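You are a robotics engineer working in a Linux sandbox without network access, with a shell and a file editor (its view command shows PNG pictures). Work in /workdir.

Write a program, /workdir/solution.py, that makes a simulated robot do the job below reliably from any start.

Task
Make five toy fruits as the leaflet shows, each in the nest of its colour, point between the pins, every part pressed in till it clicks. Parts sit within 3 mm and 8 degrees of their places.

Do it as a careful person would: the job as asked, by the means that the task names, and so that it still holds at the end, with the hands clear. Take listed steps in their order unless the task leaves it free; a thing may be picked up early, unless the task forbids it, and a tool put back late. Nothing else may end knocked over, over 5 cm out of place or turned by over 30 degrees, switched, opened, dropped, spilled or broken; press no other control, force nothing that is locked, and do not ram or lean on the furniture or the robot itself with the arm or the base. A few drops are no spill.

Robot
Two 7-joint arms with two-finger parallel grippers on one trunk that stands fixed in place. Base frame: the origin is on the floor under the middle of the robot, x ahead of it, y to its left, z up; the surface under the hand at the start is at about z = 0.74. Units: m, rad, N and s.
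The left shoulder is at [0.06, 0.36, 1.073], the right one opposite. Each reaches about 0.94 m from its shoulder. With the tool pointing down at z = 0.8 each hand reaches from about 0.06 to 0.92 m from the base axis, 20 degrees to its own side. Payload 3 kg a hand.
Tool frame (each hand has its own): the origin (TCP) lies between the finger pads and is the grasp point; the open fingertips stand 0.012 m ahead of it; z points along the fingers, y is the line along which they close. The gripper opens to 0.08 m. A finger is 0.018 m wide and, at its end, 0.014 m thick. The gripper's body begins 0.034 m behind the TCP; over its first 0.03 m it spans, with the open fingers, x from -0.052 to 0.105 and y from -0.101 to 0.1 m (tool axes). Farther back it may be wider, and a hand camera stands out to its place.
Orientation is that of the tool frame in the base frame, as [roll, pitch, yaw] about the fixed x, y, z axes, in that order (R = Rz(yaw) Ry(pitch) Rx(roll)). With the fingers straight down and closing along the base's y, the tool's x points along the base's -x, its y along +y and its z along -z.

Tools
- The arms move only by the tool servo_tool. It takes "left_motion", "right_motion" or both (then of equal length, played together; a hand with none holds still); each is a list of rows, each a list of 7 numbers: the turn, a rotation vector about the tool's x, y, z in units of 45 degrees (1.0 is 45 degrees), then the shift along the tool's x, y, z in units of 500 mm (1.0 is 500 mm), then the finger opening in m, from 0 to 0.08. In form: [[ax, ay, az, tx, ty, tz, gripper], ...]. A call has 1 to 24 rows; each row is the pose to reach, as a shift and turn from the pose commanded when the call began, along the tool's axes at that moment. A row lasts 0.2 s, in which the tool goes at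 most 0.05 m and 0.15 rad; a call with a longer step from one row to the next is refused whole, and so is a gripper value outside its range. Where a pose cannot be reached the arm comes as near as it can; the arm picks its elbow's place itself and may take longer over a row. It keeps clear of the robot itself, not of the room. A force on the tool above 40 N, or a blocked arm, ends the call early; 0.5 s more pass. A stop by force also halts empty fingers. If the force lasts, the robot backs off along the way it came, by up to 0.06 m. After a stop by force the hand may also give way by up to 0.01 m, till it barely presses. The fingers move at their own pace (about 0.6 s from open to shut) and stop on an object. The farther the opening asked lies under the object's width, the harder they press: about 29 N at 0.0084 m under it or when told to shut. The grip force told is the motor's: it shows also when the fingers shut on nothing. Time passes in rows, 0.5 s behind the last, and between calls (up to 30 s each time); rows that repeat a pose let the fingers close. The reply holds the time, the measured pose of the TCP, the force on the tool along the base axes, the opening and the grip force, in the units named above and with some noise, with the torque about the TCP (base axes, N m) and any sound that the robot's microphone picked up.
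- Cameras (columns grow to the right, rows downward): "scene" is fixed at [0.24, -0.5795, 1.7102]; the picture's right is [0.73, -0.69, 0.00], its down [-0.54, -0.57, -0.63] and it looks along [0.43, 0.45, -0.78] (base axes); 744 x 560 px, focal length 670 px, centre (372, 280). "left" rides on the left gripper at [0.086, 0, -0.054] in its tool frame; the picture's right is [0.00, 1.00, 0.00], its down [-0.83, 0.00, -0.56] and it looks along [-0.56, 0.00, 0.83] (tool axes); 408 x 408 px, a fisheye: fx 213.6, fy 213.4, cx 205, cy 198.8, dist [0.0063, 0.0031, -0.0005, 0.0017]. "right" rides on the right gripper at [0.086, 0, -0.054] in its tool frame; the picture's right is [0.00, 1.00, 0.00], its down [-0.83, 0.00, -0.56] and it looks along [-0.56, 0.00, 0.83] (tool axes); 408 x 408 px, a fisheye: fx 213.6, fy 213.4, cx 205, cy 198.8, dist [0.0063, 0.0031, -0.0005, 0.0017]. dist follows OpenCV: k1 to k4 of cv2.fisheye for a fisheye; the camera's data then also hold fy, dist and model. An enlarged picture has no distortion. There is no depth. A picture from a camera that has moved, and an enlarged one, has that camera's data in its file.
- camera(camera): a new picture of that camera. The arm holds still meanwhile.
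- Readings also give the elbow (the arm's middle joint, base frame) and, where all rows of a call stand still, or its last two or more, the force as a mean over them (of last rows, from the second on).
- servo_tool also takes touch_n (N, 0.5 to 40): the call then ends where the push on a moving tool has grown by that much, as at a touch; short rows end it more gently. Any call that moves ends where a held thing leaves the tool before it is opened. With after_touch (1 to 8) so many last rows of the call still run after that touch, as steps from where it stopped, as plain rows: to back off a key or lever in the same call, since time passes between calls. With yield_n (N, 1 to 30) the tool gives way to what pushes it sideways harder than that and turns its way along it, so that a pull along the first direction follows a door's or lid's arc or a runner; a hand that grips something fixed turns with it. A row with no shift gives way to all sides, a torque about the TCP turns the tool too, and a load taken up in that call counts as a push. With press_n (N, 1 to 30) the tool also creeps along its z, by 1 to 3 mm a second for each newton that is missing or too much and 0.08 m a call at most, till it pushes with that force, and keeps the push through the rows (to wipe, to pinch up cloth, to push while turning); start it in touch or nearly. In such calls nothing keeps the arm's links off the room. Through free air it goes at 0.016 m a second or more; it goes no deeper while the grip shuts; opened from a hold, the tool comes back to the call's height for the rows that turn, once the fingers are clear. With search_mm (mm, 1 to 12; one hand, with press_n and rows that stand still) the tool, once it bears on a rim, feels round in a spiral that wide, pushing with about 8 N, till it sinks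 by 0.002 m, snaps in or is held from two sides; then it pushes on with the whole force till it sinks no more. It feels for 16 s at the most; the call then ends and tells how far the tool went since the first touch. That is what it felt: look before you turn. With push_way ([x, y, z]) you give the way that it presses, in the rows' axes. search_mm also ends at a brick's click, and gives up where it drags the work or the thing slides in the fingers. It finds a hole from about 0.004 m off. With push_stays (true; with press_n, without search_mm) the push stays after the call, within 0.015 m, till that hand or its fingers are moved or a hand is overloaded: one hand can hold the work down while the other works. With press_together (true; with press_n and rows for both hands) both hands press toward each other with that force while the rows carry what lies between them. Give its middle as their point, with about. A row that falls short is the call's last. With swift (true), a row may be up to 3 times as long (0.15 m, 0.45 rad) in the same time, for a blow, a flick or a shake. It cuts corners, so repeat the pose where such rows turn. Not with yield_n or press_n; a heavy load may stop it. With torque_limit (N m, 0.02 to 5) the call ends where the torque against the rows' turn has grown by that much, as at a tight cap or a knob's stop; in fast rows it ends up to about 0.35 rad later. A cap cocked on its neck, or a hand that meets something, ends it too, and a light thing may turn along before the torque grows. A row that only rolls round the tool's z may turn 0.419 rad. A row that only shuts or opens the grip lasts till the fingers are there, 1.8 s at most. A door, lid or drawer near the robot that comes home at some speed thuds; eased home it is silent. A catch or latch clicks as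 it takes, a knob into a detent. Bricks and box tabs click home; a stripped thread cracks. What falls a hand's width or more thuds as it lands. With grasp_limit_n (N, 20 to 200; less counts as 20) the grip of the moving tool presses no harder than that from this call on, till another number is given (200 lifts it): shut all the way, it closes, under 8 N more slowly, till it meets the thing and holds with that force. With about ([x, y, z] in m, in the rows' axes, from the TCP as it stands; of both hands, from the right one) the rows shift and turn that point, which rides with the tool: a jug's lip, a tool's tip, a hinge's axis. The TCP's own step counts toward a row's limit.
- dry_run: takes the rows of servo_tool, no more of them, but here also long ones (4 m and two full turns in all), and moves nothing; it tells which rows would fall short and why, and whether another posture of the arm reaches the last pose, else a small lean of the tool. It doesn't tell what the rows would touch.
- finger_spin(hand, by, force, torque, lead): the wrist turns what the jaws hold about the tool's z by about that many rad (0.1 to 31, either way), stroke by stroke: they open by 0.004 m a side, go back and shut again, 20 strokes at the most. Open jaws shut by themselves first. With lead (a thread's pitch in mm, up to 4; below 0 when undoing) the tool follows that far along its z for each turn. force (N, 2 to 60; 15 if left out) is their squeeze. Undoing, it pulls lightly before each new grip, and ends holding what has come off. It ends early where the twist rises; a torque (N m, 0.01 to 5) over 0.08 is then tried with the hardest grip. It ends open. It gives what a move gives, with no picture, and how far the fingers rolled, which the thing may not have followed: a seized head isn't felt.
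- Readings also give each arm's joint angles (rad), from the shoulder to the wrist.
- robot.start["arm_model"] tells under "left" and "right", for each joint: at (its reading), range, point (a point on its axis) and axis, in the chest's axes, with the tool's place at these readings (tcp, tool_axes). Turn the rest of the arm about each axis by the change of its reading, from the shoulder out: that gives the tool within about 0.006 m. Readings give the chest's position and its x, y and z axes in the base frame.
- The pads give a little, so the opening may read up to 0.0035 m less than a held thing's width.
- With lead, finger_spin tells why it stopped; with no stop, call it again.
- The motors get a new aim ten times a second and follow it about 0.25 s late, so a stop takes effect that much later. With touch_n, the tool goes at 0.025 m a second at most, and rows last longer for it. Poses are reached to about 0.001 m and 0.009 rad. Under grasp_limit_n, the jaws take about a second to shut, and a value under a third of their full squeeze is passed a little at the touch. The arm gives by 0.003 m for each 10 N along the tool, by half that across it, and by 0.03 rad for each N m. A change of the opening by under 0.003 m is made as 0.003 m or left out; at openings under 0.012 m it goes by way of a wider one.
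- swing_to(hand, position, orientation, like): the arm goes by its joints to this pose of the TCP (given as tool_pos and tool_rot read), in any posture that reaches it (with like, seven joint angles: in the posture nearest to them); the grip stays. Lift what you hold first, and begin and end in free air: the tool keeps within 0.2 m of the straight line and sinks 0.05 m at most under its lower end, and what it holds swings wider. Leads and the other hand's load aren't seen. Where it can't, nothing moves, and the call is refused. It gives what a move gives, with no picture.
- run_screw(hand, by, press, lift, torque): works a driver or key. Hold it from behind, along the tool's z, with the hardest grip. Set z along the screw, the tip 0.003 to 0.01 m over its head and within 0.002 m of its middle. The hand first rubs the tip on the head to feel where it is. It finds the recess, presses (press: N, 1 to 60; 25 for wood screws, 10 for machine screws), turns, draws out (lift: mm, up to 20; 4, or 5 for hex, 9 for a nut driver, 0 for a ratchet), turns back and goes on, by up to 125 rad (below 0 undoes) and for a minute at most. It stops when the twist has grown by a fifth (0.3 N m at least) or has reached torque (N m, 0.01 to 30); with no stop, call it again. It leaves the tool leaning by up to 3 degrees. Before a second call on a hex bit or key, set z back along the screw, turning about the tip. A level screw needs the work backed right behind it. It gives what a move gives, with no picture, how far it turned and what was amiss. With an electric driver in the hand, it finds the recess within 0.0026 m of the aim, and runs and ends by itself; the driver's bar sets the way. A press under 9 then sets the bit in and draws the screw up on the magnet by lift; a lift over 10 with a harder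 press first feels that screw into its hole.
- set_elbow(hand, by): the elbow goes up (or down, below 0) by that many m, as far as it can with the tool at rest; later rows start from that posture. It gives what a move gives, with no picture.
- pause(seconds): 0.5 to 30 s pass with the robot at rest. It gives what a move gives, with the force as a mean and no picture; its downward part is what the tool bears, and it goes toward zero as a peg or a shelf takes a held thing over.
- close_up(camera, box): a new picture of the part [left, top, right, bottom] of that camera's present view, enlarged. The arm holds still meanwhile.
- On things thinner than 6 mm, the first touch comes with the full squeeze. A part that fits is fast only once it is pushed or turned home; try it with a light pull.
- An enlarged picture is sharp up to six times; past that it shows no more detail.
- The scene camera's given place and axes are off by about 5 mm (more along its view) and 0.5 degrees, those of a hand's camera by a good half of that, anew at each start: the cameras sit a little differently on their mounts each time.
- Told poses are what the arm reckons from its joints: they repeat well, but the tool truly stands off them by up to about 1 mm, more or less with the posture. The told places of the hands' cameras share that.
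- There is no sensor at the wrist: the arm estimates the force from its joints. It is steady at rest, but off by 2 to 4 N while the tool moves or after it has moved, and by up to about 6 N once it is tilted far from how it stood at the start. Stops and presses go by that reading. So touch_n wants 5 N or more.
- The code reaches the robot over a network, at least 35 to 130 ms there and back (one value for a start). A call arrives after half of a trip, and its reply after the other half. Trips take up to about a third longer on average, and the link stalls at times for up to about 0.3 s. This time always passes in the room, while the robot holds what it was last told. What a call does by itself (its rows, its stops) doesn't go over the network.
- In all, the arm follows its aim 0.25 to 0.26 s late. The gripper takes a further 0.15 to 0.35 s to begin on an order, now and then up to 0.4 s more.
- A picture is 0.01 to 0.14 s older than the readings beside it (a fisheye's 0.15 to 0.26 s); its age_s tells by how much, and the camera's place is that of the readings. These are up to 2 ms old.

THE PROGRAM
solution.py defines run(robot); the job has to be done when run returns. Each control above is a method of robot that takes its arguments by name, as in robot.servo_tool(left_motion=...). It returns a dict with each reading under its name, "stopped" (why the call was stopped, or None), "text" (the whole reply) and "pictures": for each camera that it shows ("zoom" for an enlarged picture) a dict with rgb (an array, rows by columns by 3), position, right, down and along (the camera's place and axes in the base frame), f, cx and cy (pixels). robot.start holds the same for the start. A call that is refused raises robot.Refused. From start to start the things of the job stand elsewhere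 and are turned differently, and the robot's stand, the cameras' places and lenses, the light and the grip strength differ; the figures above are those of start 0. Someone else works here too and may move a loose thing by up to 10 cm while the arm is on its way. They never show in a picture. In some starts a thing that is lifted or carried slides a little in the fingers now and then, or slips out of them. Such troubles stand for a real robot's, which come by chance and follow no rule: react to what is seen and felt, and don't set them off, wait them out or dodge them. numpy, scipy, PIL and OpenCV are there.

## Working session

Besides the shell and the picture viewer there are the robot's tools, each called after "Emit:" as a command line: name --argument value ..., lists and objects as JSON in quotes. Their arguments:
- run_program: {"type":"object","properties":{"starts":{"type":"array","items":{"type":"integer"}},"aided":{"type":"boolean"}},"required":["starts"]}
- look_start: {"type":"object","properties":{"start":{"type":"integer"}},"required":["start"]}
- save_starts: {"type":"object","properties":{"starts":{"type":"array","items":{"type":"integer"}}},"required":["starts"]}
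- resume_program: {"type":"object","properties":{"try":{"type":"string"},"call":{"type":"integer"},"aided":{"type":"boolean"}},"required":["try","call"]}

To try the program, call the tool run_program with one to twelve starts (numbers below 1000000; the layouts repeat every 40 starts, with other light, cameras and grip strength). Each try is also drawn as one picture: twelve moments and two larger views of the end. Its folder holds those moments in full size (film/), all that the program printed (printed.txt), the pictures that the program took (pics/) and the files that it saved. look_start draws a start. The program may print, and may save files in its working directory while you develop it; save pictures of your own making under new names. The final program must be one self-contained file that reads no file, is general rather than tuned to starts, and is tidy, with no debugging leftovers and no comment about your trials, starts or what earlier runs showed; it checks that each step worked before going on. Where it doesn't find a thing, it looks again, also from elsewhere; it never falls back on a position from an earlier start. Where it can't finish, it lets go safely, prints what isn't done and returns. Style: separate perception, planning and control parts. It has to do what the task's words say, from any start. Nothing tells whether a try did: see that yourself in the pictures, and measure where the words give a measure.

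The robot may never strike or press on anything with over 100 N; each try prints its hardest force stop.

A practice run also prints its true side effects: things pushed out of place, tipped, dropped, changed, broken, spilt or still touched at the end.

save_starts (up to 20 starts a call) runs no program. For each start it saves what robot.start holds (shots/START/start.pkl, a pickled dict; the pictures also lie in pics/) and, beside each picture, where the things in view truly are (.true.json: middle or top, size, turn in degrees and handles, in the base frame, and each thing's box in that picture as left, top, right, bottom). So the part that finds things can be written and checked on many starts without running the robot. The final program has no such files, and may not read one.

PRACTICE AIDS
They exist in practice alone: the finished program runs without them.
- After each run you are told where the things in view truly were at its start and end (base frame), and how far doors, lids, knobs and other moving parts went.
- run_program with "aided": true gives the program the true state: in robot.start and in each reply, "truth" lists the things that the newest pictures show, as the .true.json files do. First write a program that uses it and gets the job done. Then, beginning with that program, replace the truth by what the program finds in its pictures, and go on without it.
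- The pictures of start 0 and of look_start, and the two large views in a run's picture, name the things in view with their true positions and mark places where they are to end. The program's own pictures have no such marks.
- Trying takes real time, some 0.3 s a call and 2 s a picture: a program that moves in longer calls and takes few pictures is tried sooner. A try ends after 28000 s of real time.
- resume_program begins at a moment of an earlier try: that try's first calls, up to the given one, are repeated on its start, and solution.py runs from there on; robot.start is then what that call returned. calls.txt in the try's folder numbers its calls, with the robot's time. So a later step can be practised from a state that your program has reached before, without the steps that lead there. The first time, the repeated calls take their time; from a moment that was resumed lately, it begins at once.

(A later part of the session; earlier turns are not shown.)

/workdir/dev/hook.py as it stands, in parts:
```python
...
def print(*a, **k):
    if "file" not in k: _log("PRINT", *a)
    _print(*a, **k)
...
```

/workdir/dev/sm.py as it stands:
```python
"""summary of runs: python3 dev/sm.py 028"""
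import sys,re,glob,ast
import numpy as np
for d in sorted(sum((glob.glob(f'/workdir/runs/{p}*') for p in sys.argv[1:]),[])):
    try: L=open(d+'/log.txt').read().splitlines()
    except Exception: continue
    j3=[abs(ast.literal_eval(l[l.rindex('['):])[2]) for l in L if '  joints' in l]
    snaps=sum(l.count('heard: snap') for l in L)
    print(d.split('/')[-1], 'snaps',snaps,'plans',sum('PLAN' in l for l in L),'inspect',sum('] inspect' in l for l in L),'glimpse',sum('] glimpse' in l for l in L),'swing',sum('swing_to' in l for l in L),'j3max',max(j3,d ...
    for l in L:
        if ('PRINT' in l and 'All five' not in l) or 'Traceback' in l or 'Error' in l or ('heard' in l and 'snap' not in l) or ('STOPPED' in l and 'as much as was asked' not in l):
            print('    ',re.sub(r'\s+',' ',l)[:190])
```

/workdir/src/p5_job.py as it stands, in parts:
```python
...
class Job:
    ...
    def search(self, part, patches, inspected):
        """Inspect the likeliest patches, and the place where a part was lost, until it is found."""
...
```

```bash
cd /workdir; cat dev/x_upside.py; echo -----; cat dev/x_drop.py; echo -----; python3 dev/sm.py 067 | cut -c1-220
```

```text
# ---- experiment helpers (dev only) ----
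import pickle
class Proxy:
    def __init__(self, robot, number):
        self._r = robot
        self.start = dict(pickle.load(open(f'/workdir/shots/{number}/start.pkl', 'rb')))
        self.start.update({k: v for k, v in robot.start.items() if k not in ('pictures',)})
        if 'left_tool_pos' not in robot.start:
            self.start.update({k: v for k, v in robot.pause(seconds=0.5).items() if k != 'pictures'})
    def __getattr__(self, name):
        return getattr(self._r, name)
def snap(hand, name, point=None, radius=0.035):
    v = hand.look(transform(hand.pose, np.array([0, 0, 0.008])) if point is None else point, radius)
    im = np.clip(255 * (v.image / 255) ** 0.7, 0, 255).astype(np.uint8)
    cv2.putText(im, f'{name} {hand.opening*1e3:.1f}', (2, 30), 0, 0.6, (255, 0, 0), 2)
    cv2.imwrite(f's{_S["n"]:04d}.jpg', im[..., ::-1])
    return v

def run(robot):
    job = Job(Proxy(robot, 0)); w = job.world
    job.hands['left'].mount = CAMERA_MOUNT @ twist(np.array(ML))
    job.hands['right'].mount = CAMERA_MOUNT @ twist(np.array(MR))
    w.jig = shift(0.68,-0.184,0.7515)
    w.nests = [Nest(c, o, {}) for c, o in zip(['orange', 'yellow', 'red', 'purple', 'green'], LABEL_OFFSETS)]
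    nest = w.nests[1]
    p = w.part_for('back', nest); p.missing = False; nest.add(p, w.seat('back', nest))
    job.link.clicks = w.joints()
    part = w.part_for('sprig', nest); part.missing = False
    hand = job.hands['right']; job.active = 'right'
    hand.jaws = 0.0; hand.load = part; hand.grasp = Grasp('right', ROOT_HOLD, 0, 175, False)
    hand.grip = twist(np.array([-0.6, 0.4, 10, -0.1, 4.9, -0.1]))
    _seat = World.seat
    def seat(self, kind, nest):
        p = _seat(self, kind, nest)
        return p @ turn('x', 180) if kind == 'sprig' else p
    World.seat = seat
    job.place(hand, nest)
    snap(hand, 'placed', part.pose[:3, 3])
    tool = rigid((_seat(w, 'sprig', nest) @ FINGERTIP_PRESS['sprig'][0])[:3, 3]) @ HAND_DOWN @ shift(z=-FINGERTIP)
    hand.set_jaws(0.0)
    job.travel(hand, shift(z=0.03) @ tool)
    hand.move(shift(z=4 * MM) @ tool, exact=True)
    hand.push_down()
    hand.rise(0.035); hand.set_jaws(0.06)
    job.confirm(hand, part)
    snap(hand, 'pressed', part.pose[:3, 3])
    print('clicks', job.new_joints)
    job.finish()
ML, MR = [-0.9, 0.8, 2.8, -0.1, -0.2, 0.0], [-0.5, 0.9, 6.2, 0.1, -0.1, 0.2]
-----

# ---- experiment: every part is let go once, at a random row of its first carry ----
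import os
_rng = np.random.default_rng()
_dropped = set()
DROP_KINDS = globals().get('DROP_KINDS', ('back', 'sprig', 'face'))
_play = Hand.play
def _play2(self, steps, **options):
    part = self.load
    moving = [k for k, s in enumerate(steps) if k == 0 or distance(s, steps[k - 1]) > 0.002]
    if part is not None and not options and id(part) not in _dropped and part.kind in DROP_KINDS and distance(steps[-1], np.eye(4)) > 0.008:
        hits = [k for k in moving if _rng.random() < 0.05]
        if hits:
            k = hits[0]; _dropped.add(id(part))
            steps = steps[:k + 4]; steps += steps[-1:] * (k + 4 - len(steps))
            rows = [[*map(float, np.r_[rotation_vector(s) / 45, s[:3, 3] / 0.5]), 0.0 if i < k - 1 else float(self.opening + 0.012)] for i, s in enumerate(steps)]
            self.link.call("servo_tool", **{self.side + "_motion": rows})
            self.link.call("pause", seconds=0.5)
            _log('DROP', str(part), _p(self.pose))
            return _play(self, [np.eye(4)] * 3)
    return _play(self, steps, **options)
Hand.play = _play2
-----
067_start132 snaps 15 plans 23 inspect 1 glimpse 2 swing 0 j3max 0.506 [ 760 1170.8] END cpu 58.282187483
067_start133 snaps 13 plans 49 inspect 24 glimpse 7 swing 1 j3max 0.613 [1068 1983.4] END cpu 222.273012254
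     [ 398 586.3] PRINT Trouble: the fingers met something beside the sprig
     [ 410 615.8] PRINT Trouble: the fingers met something beside the sprig
     [ 423 645.3] PRINT Trouble: the fingers met something beside the sprig
     [ 450 707.7] PRINT Trouble: the fingers met something beside the sprig
     [ 461 728.5] PRINT Trouble: the fingers met something beside the sprig
     [ 471 749.0] PRINT Trouble: the fingers met something beside the sprig
     [ 483 775.4] PRINT Trouble: the fingers met something beside the sprig
     [ 493 794.5] PRINT Trouble: the fingers met something beside the sprig
     [ 505 822.4] PRINT Trouble: the fingers met something beside the sprig
     [ 517 847.9] PRINT Trouble: the fingers missed the sprig
     [ 533 883.5] PRINT Trouble: neither hand can take the sprig
     [ 546 918.6] PRINT Trouble: neither hand can take the sprig
     [ 559 953.7] PRINT Trouble: neither hand can take the sprig
     [ 868 1433.5] PRINT Trouble: neither hand can take the sprig
     [ 882 1470.7] PRINT Trouble: neither hand can take the sprig
     [ 895 1505.7] PRINT Trouble: neither hand can take the sprig
     [ 908 1541.4] PRINT Trouble: neither hand can take the sprig
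     [ 921 1576.3] PRINT Trouble: neither hand can take the sprig
     [ 934 1610.8] PRINT Trouble: neither hand can take the sprig
     [ 947 1645.5] PRINT Trouble: neither hand can take the sprig
     [ 960 1680.0] PRINT Trouble: neither hand can take the sprig
     [ 973 1714.9] PRINT Trouble: neither hand can take the sprig
     [ 986 1749.9] PRINT Trouble: neither hand can take the sprig
     [ 999 1784.8] PRINT Trouble: neither hand can take the sprig
     [1012 1819.6] PRINT Trouble: neither hand can take the sprig
     [1025 1855.1] PRINT Trouble: neither hand can take the sprig
     [1038 1890.1] PRINT Trouble: neither hand can take the sprig
     [1051 1926.1] PRINT Trouble: neither hand can take the sprig
     [1064 1961.8] PRINT Trouble: neither hand can take the sprig
     [1065 1970.3] PRINT Not done: yellow sprig, yellow face
067_start134 snaps 15 plans 20 inspect 2 glimpse 6 swing 0 j3max 0.859 [ 738 1116.1] END cpu 61.076998059
     [ 394 585.4] call servo_tool {} STOPPED stopped in row 9 (right hand): the held thing left the tool; the commanded pose is now the measured one [] [-0.3, -0.1, -0.9] [0.706, -0.1218, 0.8301]
     [ 394 585.4] PRINT Trouble: the right arm stopped in row 9 (right hand): the held thing left the tool; the commanded pose is now the measured one
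     [ 477 722.8] call servo_tool {'touch_n': 7} STOPPED stopped in row 17 (right hand): the force on the tool passed its limit at 40 N (the readings are from after the stop); the commanded pose 
067_start135 snaps 15 plans 21 inspect 6 glimpse 12 swing 8 j3max 0.41 [ 924 1476.2] END cpu 75.01986808
     [ 663 1040.5] PRINT The sprig of the purple fruit was not found.
067_start136 snaps 15 plans 18 inspect 1 glimpse 4 swing 0 j3max 0.499 [ 674 1025.7] END cpu 54.161746356
     [ 148 194.4] call servo_tool {} STOPPED stopped in row 12 (right hand): the held thing left the tool; the commanded pose is now the measured one [] [0.3, -1.1, 0.5] [0.6148, -0.1096, 0.83] 0
     [ 148 194.4] PRINT Trouble: the orange face shell slipped out of the fingers
067_start137 snaps 15 plans 23 inspect 1 glimpse 2 swing 0 j3max 0.691 [ 783 1176.0] END cpu 58.404578193
067_start138 snaps 15 plans 46 inspect 4 glimpse 6 swing 0 j3max 0.62 [1116 1848.1] END cpu 126.225462262
     [ 569 818.8] call servo_tool {} STOPPED stopped in row 8 (right hand): the held thing left the tool; the commanded pose is now the measured one [] [2.6, 2.2, 3.3] [0.6344, -0.0959, 0.8261] 0
     [ 569 818.8] PRINT Trouble: the right arm stopped in row 8 (right hand): the held thing left the tool; the commanded pose is now the measured one
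     [ 614 882.3] call servo_tool {} STOPPED stopped in row 4 (right hand): the held thing left the tool; the commanded pose is now the measured one [] [1.6, 2.2, 1.6] [0.703, -0.0699, 0.7878] 0.
     [ 614 882.3] PRINT Trouble: the right arm stopped in row 4 (right hand): the held thing left the tool; the commanded pose is now the measured one
     [ 659 949.0] call servo_tool {} STOPPED stopped in row 1 (right hand): the force on the tool passed its limit at 40 N (the readings are from after the stop); the commanded pose is now the me
     [ 660 950.5] PRINT Trouble: the fingers missed the sprig
     [ 672 980.5] PRINT Trouble: the fingers met something beside the sprig
     [ 684 1008.0] PRINT Trouble: the fingers met something beside the sprig
     [ 694 1029.3] PRINT Trouble: the fingers met something beside the sprig
     [ 706 1059.2] PRINT Trouble: the fingers met something beside the sprig
     [ 714 1077.4] PRINT Trouble: the fingers met something beside the sprig
     [ 726 1106.8] PRINT Trouble: the fingers met something beside the sprig
     [ 738 1135.5] PRINT Trouble: the fingers met something beside the sprig
     [ 750 1164.9] PRINT Trouble: the fingers met something beside the sprig
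     [ 761 1188.3] PRINT Trouble: the fingers met something beside the sprig
     [ 772 1212.9] PRINT Trouble: the fingers missed the sprig
     [ 792 1259.7] PRINT Trouble: the fingers met something beside the sprig
     [ 942 1496.0] PRINT Trouble: the fingers met something beside the sprig
     [ 957 1533.9] PRINT Trouble: the fingers missed the sprig
     [ 971 1571.0] PRINT Trouble: the fingers missed the sprig
     [ 997 1628.2] PRINT Trouble: the fingers met something beside the sprig
     [1011 1663.7] call servo_tool {} STOPPED stopped in row 1 (right hand): the force on the tool passed its limit at 40 N (the readings are from after the stop); the commanded pose is now the m
     [1012 1665.2] PRINT Trouble: the fingers missed the sprig
067_start139 snaps 15 plans 15 inspect 0 glimpse 2 swing 0 j3max 0.473 [ 586  867.6] END cpu 40.303159269
067_start160 snaps 15 plans 22 inspect 3 glimpse 3 swing 4 j3max 0.796 [ 770 1226.6] END cpu 68.66759128
067_start163 snaps 15 plans 22 inspect 1 glimpse 2 swing 0 j3max 0.75 [ 739 1130.0] END cpu 55.758384825
067_start167 snaps 15 plans 24 inspect 5 glimpse 6 swing 5 j3max 0.801 [ 849 1370.0] END cpu 88.956390415
     [ 179 256.2] PRINT Trouble: the orange face shell has shifted in the fingers
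     [ 262 394.7] call servo_tool {} STOPPED stopped in row 15 (right hand): the held thing left the tool; the commanded pose is now the measured one [] [1.7, -0.1, 2.8] [0.5791, -0.2344, 0.821] 
     [ 262 394.7] PRINT Trouble: the red back shell slipped out of the fingers
     [ 317 469.0] PRINT Trouble: swing_to was refused: it found no way there; nothing moved
     [ 515 833.5] PRINT Trouble: the fingers missed the sprig
     [ 744 1200.5] PRINT Trouble: the red face shell has shifted in the fingers
067_start171 snaps 15 plans 19 inspect 0 glimpse 2 swing 1 j3max 0.724 [ 687  998.4] END cpu 45.089121772
```

```bash
cd /workdir; for r in 137 160 167 135; do echo == $r; grep -n -B12 -A6 "stand_back" runs/067_start$r/log.txt | awk '{print}' > /tmp/a.txt; python3 - <<EOF
import re
L=open('/workdir/runs/067_start$r/log.txt').read().splitlines()
for i,l in enumerate(L):
    if 'stand_back' in l and 'sprig' in l:
        for j in range(i,i+6):
            m=re.search(r'find1 sprig leaf q([\d.]+)',L[j])
            if m:
                if float(m[1])<0.6:
                    k=max(k for k in range(i) if 'PLAN' in L[k])
                    print('\n'.join(x[:170] for x in L[k:j+12] if 'joints' not in x)); print('--')
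                break
EOF
done
```

```text
== 137
[ 541  795.0] PLAN sprig at (782.4,-355.7,758.4) h-2.6 l5.9: right LEAF_HOLD az0 p10  -> seat cost 33 0.2s
[ 543  799.9] confirm right sprig
[ 544  799.9]   find1 sprig leaf q0.99 (782.8,-355.4,758.4) h-2.7 l6.1  0.2s
[ 544  799.9] pick right sprig right
[ 547  807.5]    call servo_tool {'touch_n': 7}  [] [3.3, 0.7, 1.3] [0.7731, -0.3548, 0.7608] 0.0492
[ 549  810.8]   grip d[-9.8 -0.1  1.7] r[  0.1 169.8  -0.2] 0.0384
[ 549  810.8] place right green
[ 551  813.4]   seat green q0.97 (624.6,-358.3,769.7) h-0.0 l0.0 -> (625.1,-358.4,769.9) h-2.8 l0.0 
[ 551  813.4] check_grip right
[ 552  813.4]   find1 sprig leaf q0.79 (643.9,-358.7,823.1) h-0.0 l0.1  0.1s
[ 552  813.4]   find1 sprig leaf q0.90 (643.3,-358.8,823.5) h-1.0 l1.4  0.1s
[ 552  813.4]   slide d[-0.5 -0.1  0.1] r[-0.4  1.3 -1.1] 0.0384
[ 554  819.9]    call servo_tool {'touch_n': 8}  [] [3.8, -0.2, 2.1] [0.5962, -0.3572, 0.7799] 0.0384
[ 559  826.1] stand_back right sprig 
[ 561  829.1] confirm right sprig
[ 562  829.1]   find1 sprig leaf q0.48 (608.1,-357.2,764.8) h2.5 l10.5  0.3s
[ 562  829.1] advance sprig green
[ 564  832.9] inspect sprig 
[ 572  847.5]   find3 sprig leaf q0.75 (606.5,-357.3,767.9) h3.3 l42.9  3.0s
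[ 572  847.5] PLAN sprig at (606.5,-357.3,767.9) h3.3 l42.9: right LEAF_HOLD az0 p15  -> seat cost 26 0.2s
[ 575  859.5] confirm right sprig
[ 576  859.5]   find1 sprig leaf q0.86 (606.4,-357.7,767.7) h3.6 l42.5  0.2s
[ 576  859.5] pick right sprig right
[ 581  869.2]    call servo_tool {'touch_n': 7} STOPPED stopped in row 19 (right hand): the force on the tool changed by as much as was asked; the commanded pose now lies
[ 583  872.3]   grip d[-9.6  0.8  5.8] r[ -0.2 165.    0. ] 0.0384
[ 583  872.3] place right green
--
== 160
[ 421  632.1] PLAN sprig at (704.3,-182.7,772.7) h-5.6 l0.6: right LEAF_HOLD az0 p10  -> seat cost 12 0.2s
[ 422  634.0] confirm right sprig
[ 423  634.0]   find1 sprig leaf q0.94 (704.5,-182.9,772.7) h-5.6 l1.1  0.2s
[ 423  634.0] pick right sprig right
[ 426  641.6]    call servo_tool {'touch_n': 7}  [] [-2.1, 1.4, 0.9] [0.6954, -0.1823, 0.7763] 0.0471
[ 428  645.1]   grip d[-9.5  0.3  2.2] r[  0.2 170.2   0.1] 0.0381
[ 428  645.1] place right red
[ 430  646.9]   seat red q0.99 (725.0,-183.5,769.8) h-1.3 l0.1 -> (724.8,-183.3,769.8) h-1.3 l0.3 
[ 430  646.9] check_grip right
[ 431  646.9]   find1 sprig leaf q0.72 (744.4,-183.3,822.9) h-1.0 l0.2  0.1s
[ 431  646.9]   find1 sprig leaf q0.86 (743.6,-183.3,823.6) h-0.8 l2.4  0.1s
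[ 431  646.9]   slide d[-0.  -0.1  0.4] r[-0.5  2.3  0.2] 0.0381
[ 433  653.4]    call servo_tool {'touch_n': 8}  [] [-1.6, -0.1, 0.9] [0.6957, -0.1829, 0.7791] 0.0381
[ 438  659.7] stand_back right sprig 
[ 440  662.5] confirm right sprig
[ 441  662.5]   find1 sprig leaf q0.14 (691.7,-164.9,767.7) h-15.2 l0.4  0.1s
[ 441  662.5] advance sprig red
[ 443  666.8] inspect sprig 
[ 450  680.1]   find3 sprig leaf q0.63 (694.6,-180.4,753.3) h158.2 l173.0  3.4s
[ 450  680.1] PLAN sprig at (694.6,-180.4,753.3) h158.2 l173.0: right ROOT_HOLD az0 p-170 F -> other hand cost 157 0.2s
[ 453  693.4] confirm right sprig
[ 454  693.4]   find1 sprig leaf q0.42 (693.8,-181.2,753.8) h158.0 l173.8  0.1s
[ 454  693.4] advance sprig red
[ 455  695.4] inspect sprig 
[ 466  718.3]   find3 sprig leaf q0.59 (694.6,-180.5,753.2) h157.9 l171.9  3.3s
[ 466  718.3] PLAN sprig at (694.6,-180.5,753.2) h157.9 l171.9: right ROOT_HOLD az0 p-170  -> other hand cost 156 0.2s
--
== 167
[ 471  750.4] PLAN sprig at (772.1,-108.2,757.8) h-14.7 l5.8: right LEAF_HOLD az0 p10  -> seat cost 11 0.2s
[ 473  755.7] confirm right sprig
[ 474  755.7]   find1 sprig leaf q0.97 (771.7,-107.9,758.8) h-14.3 l5.6  0.2s
[ 474  755.7] pick right sprig right
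[ 474  755.7] confirm right sprig
[ 475  755.7]   find1 sprig leaf q0.96 (763.5,-170.6,758.5) h-5.3 l6.0  0.2s
[ 480  766.5]    call servo_tool {'touch_n': 7}  [] [1.4, -0.2, 0.8] [0.7624, -0.1062, 0.7618] 0.0445
[ 482  770.1]   grip d[-9.6  0.7  2.2] r[  0.4 169.9  -0. ] 0.0378
[ 482  770.1] place right yellow
[ 484  772.7]   seat yellow q0.97 (624.4,-172.1,770.2) h-0.1 l0.0 -> (625.4,-172.0,770.1) h0.0 l0.1 
[ 484  772.7] check_grip right
[ 485  772.7]   find1 sprig leaf q0.93 (644.2,-172.6,823.9) h0.1 l0.2  0.1s
[ 485  772.7]   find1 sprig leaf q0.94 (644.4,-172.5,823.8) h0.8 l0.3  0.1s
[ 485  772.7]   slide d[ 0.5 -0.4  0.3] r[-0.  0.  0.] 0.0378
[ 487  779.2]    call servo_tool {'touch_n': 8}  [] [0.6, -0.2, 0.6] [0.5959, -0.1722, 0.7809] 0.0378
[ 492  785.7] stand_back right sprig 
[ 494  788.8] confirm right sprig
[ 495  788.8]   find1 sprig leaf q0.43 (604.8,-176.3,757.9) h-1.7 l0.9  0.3s
[ 495  788.8] advance sprig yellow
[ 497  793.1] inspect sprig 
[ 504  806.8]   find3 sprig leaf q0.82 (601.9,-175.7,764.5) h2.4 l63.0  2.9s
[ 504  806.8] PLAN sprig at (601.9,-175.7,764.5) h2.4 l63.0: right ROOT_HOLD az0 p40  -> seat cost 58 0.1s
[ 507  819.1] confirm right sprig
[ 508  819.1]   find1 sprig leaf q0.95 (601.3,-175.7,765.0) h3.0 l63.1  0.2s
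[ 508  819.1] pick right sprig right
[ 513  829.2]    call servo_tool {'touch_n': 7}  [] [0.3, 0.4, 2.5] [0.5997, -0.1751, 0.7689] 0.0475
[ 515  833.5] PRINT Trouble: the fingers missed the sprig
[ 515  833.5] recover
--
== 135
[ 490  766.2] PLAN sprig at (805.3,-283.0,758.0) h3.3 l6.4: right LEAF_HOLD az0 p10  -> seat cost 28 0.2s
[ 492  771.0] confirm right sprig
[ 493  771.0]   find1 sprig leaf q0.99 (805.3,-283.0,758.2) h2.7 l6.2  0.2s
[ 493  771.0] pick right sprig right
[ 493  771.0] confirm right sprig
[ 494  771.0]   find1 sprig leaf q0.98 (799.8,-343.4,757.9) h-8.2 l5.6  0.2s
[ 497  779.3]    call servo_tool {'touch_n': 7}  [] [0.8, 1.0, 2.2] [0.7958, -0.2831, 0.7606] 0.0449
[ 499  782.9]   grip d[-9.6 -0.4  1.7] r[ -0. 170.  -0.] 0.0385
[ 499  782.9] place right purple
[ 501  785.3]   seat purple q0.97 (674.3,-245.9,769.8) h-0.0 l0.0 -> (674.7,-245.7,769.6) h1.9 l0.1 
[ 501  785.3] check_grip right
[ 502  785.3]   find1 sprig leaf q0.89 (693.6,-246.2,823.1) h-0.4 l0.2  0.1s
[ 502  785.3]   find1 sprig leaf q0.95 (693.3,-246.3,823.4) h-1.2 l0.5  0.1s
[ 502  785.3]   slide d[ 0.2  0.2 -0.3] r[ 0.  0. -0.] 0.0385
[ 504  791.9]    call servo_tool {'touch_n': 8}  [] [-1.1, 0.9, 1.1] [0.6454, -0.246, 0.7796] 0.0379
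[ 511  801.8] stand_back right sprig 
[ 513  804.9] confirm right sprig
[ 514  804.9]   find1 sprig leaf q0.00 (654.7,-246.3,770.7) h1.0 l0.1  0.0s
[ 514  804.9] advance sprig purple
[ 516  808.6] hand_over right
[ 520  816.5]    swing [0.113, 0.264, -0.154, 2.332, 1.422, 1.726, -0.953] [0.2219, -0.3537, 1.357]
[ 520  816.5]    call swing_to {'hand': 'right', 'position': [0.5, -0.1620054, 1.0], 'orientation': [1.5565474034605717, -0.08502024113623885, -2.9660634943086315], 'like
[ 522  822.0]    swing [-0.145, 0.173, 0.126, 2.454, 1.543, 1.562, 0.602] [0.195, 0.3691, 1.3701]
[ 522  822.0]    call swing_to {'hand': 'left', 'position': [0.5, 0.1619946, 1.0], 'orientation': [1.5707963267948954, -1.4835298641951802, 1.3322676295501878e-15], 'like
[ 523  824.0] check_grip right
[ 524  824.0]   find1 sprig leaf q0.31 (526.8,0.9,888.9) h0.3 l89.7  0.1s
[ 524  824.0]   find1 sprig leaf q0.90 (526.4,-0.2,887.8) h7.5 l99.7  0.2s
[ 524  824.0]   slide d[-2.  -1.6  0.2] r[ 9.1  6.3 -9.5] 0.0377
[ 528  834.0]    call servo_tool {'touch_n': 7}  [] [-3.6, 2.0, 1.0] [0.5274, 0.003, 0.8882] 0.034
--
[ 490  766.2] PLAN sprig at (805.3,-283.0,758.0) h3.3 l6.4: right LEAF_HOLD az0 p10  -> seat cost 28 0.2s
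[ 492  771.0] confirm right sprig
[ 493  771.0]   find1 sprig leaf q0.99 (805.3,-283.0,758.2) h2.7 l6.2  0.2s
[ 493  771.0] pick right sprig right
[ 493  771.0] confirm right sprig
[ 494  771.0]   find1 sprig leaf q0.98 (799.8,-343.4,757.9) h-8.2 l5.6  0.2s
[ 497  779.3]    call servo_tool {'touch_n': 7}  [] [0.8, 1.0, 2.2] [0.7958, -0.2831, 0.7606] 0.0449
[ 499  782.9]   grip d[-9.6 -0.4  1.7] r[ -0. 170.  -0.] 0.0385
[ 499  782.9] place right purple
[ 501  785.3]   seat purple q0.97 (674.3,-245.9,769.8) h-0.0 l0.0 -> (674.7,-245.7,769.6) h1.9 l0.1 
[ 501  785.3] check_grip right
[ 502  785.3]   find1 sprig leaf q0.89 (693.6,-246.2,823.1) h-0.4 l0.2  0.1s
[ 502  785.3]   find1 sprig leaf q0.95 (693.3,-246.3,823.4) h-1.2 l0.5  0.1s
[ 502  785.3]   slide d[ 0.2  0.2 -0.3] r[ 0.  0. -0.] 0.0385
[ 504  791.9]    call servo_tool {'touch_n': 8}  [] [-1.1, 0.9, 1.1] [0.6454, -0.246, 0.7796] 0.0379
[ 511  801.8] stand_back right sprig 
[ 513  804.9] confirm right sprig
[ 514  804.9]   find1 sprig leaf q0.00 (654.7,-246.3,770.7) h1.0 l0.1  0.0s
[ 514  804.9] advance sprig purple
[ 516  808.6] hand_over right
[ 520  816.5]    swing [0.113, 0.264, -0.154, 2.332, 1.422, 1.726, -0.953] [0.2219, -0.3537, 1.357]
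[ 520  816.5]    call swing_to {'hand': 'right', 'position': [0.5, -0.1620054, 1.0], 'orientation': [1.5565474034605717, -0.08502024113623885, -2.9660634943086315], 'like
[ 522  822.0]    swing [-0.145, 0.173, 0.126, 2.454, 1.543, 1.562, 0.602] [0.195, 0.3691, 1.3701]
[ 522  822.0]    call swing_to {'hand': 'left', 'position': [0.5, 0.1619946, 1.0], 'orientation': [1.5707963267948954, -1.4835298641951802, 1.3322676295501878e-15], 'like
[ 523  824.0] check_grip right
[ 524  824.0]   find1 sprig leaf q0.31 (526.8,0.9,888.9) h0.3 l89.7  0.1s
[ 524  824.0]   find1 sprig leaf q0.90 (526.4,-0.2,887.8) h7.5 l99.7  0.2s
[ 524  824.0]   slide d[-2.  -1.6  0.2] r[ 9.1  6.3 -9.5] 0.0377
[ 528  834.0]    call servo_tool {'touch_n': 7}  [] [-3.6, 2.0, 1.0] [0.5274, 0.003, 0.8882] 0.034
[ 530  840.3]    call servo_tool {'touch_n': 20}  [] [-5.6, 0.9, 2.0] [0.5166, -0.0034, 0.8905] 0.0367
[ 532  846.8]    call servo_tool {'touch_n': 15}  [] [-1.1, 2.3, 0.8] [0.5139, -0.0286, 0.891] 0.0797
[ 536  854.5]    swing [0.04, -0.108, 0.379, 2.382, 0.058, 0.862, 0.379] [0.101, -0.3279, 1.3949]
[ 536  854.5]    call swing_to {'hand': 'right', 'position': [0.5, -0.1620054, 1.0], 'orientation': [3.141592653589793, 2.220446049250313e-16, 3.141592653589793], 'like':
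[ 537  857.5] set_down left
[ 540  864.1]    swing [0.133, -0.106, 0.29, 2.386, 0.037, 0.857, 0.396] [0.1009, 0.331, 1.3961]
[ 540  864.1]    call swing_to {'hand': 'left', 'position': [0.5, 0.1619946, 1.0], 'orientation': [3.141592653589793, 2.220446049250313e-16, 3.141592653589793], 'like': [
[ 542  870.9]    call servo_tool {'touch_n': 6} STOPPED stopped in row 12 (left hand): the force on the tool changed by as much as was asked; the commanded pose now lies 
[ 543  872.6] stand_back left sprig 
[ 545  875.9] confirm left sprig
[ 546  875.9]   find1 sprig leaf q0.00 (529.5,16.1,743.3) h-30.0 l180.0  0.0s
[ 546  875.9] inspect sprig 
[ 557  896.8] survey 
[ 557  896.8] glimpse   
[ 567  907.1]   find1 face red q0.98 (556.9,-481.8,756.1) h27.6 l1.4  0.3s
[ 568  907.1]   find1 face yellow q0.97 (687.8,-469.9,759.4) h52.6 l0.9  0.3s
[ 569  907.1]   find1 face green q0.89 (650.9,-521.1,755.7) h33.1 l0.3  0.3s
[ 570  907.1]   find1 sprig leaf q0.89 (800.4,-343.6,757.4) h-8.3 l5.7  0.2s
[ 571  907.1]   find1 face purple q0.90 (588.2,-538.1,757.7) h-31.6 l0.8  0.3s
[ 571  907.1] glimpse   
[ 580  916.3]   find1 sprig leaf q0.22 (969.2,312.3,772.8) h89.1 l21.2  0.2s
[ 580  916.3] inspect sprig 
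--
```

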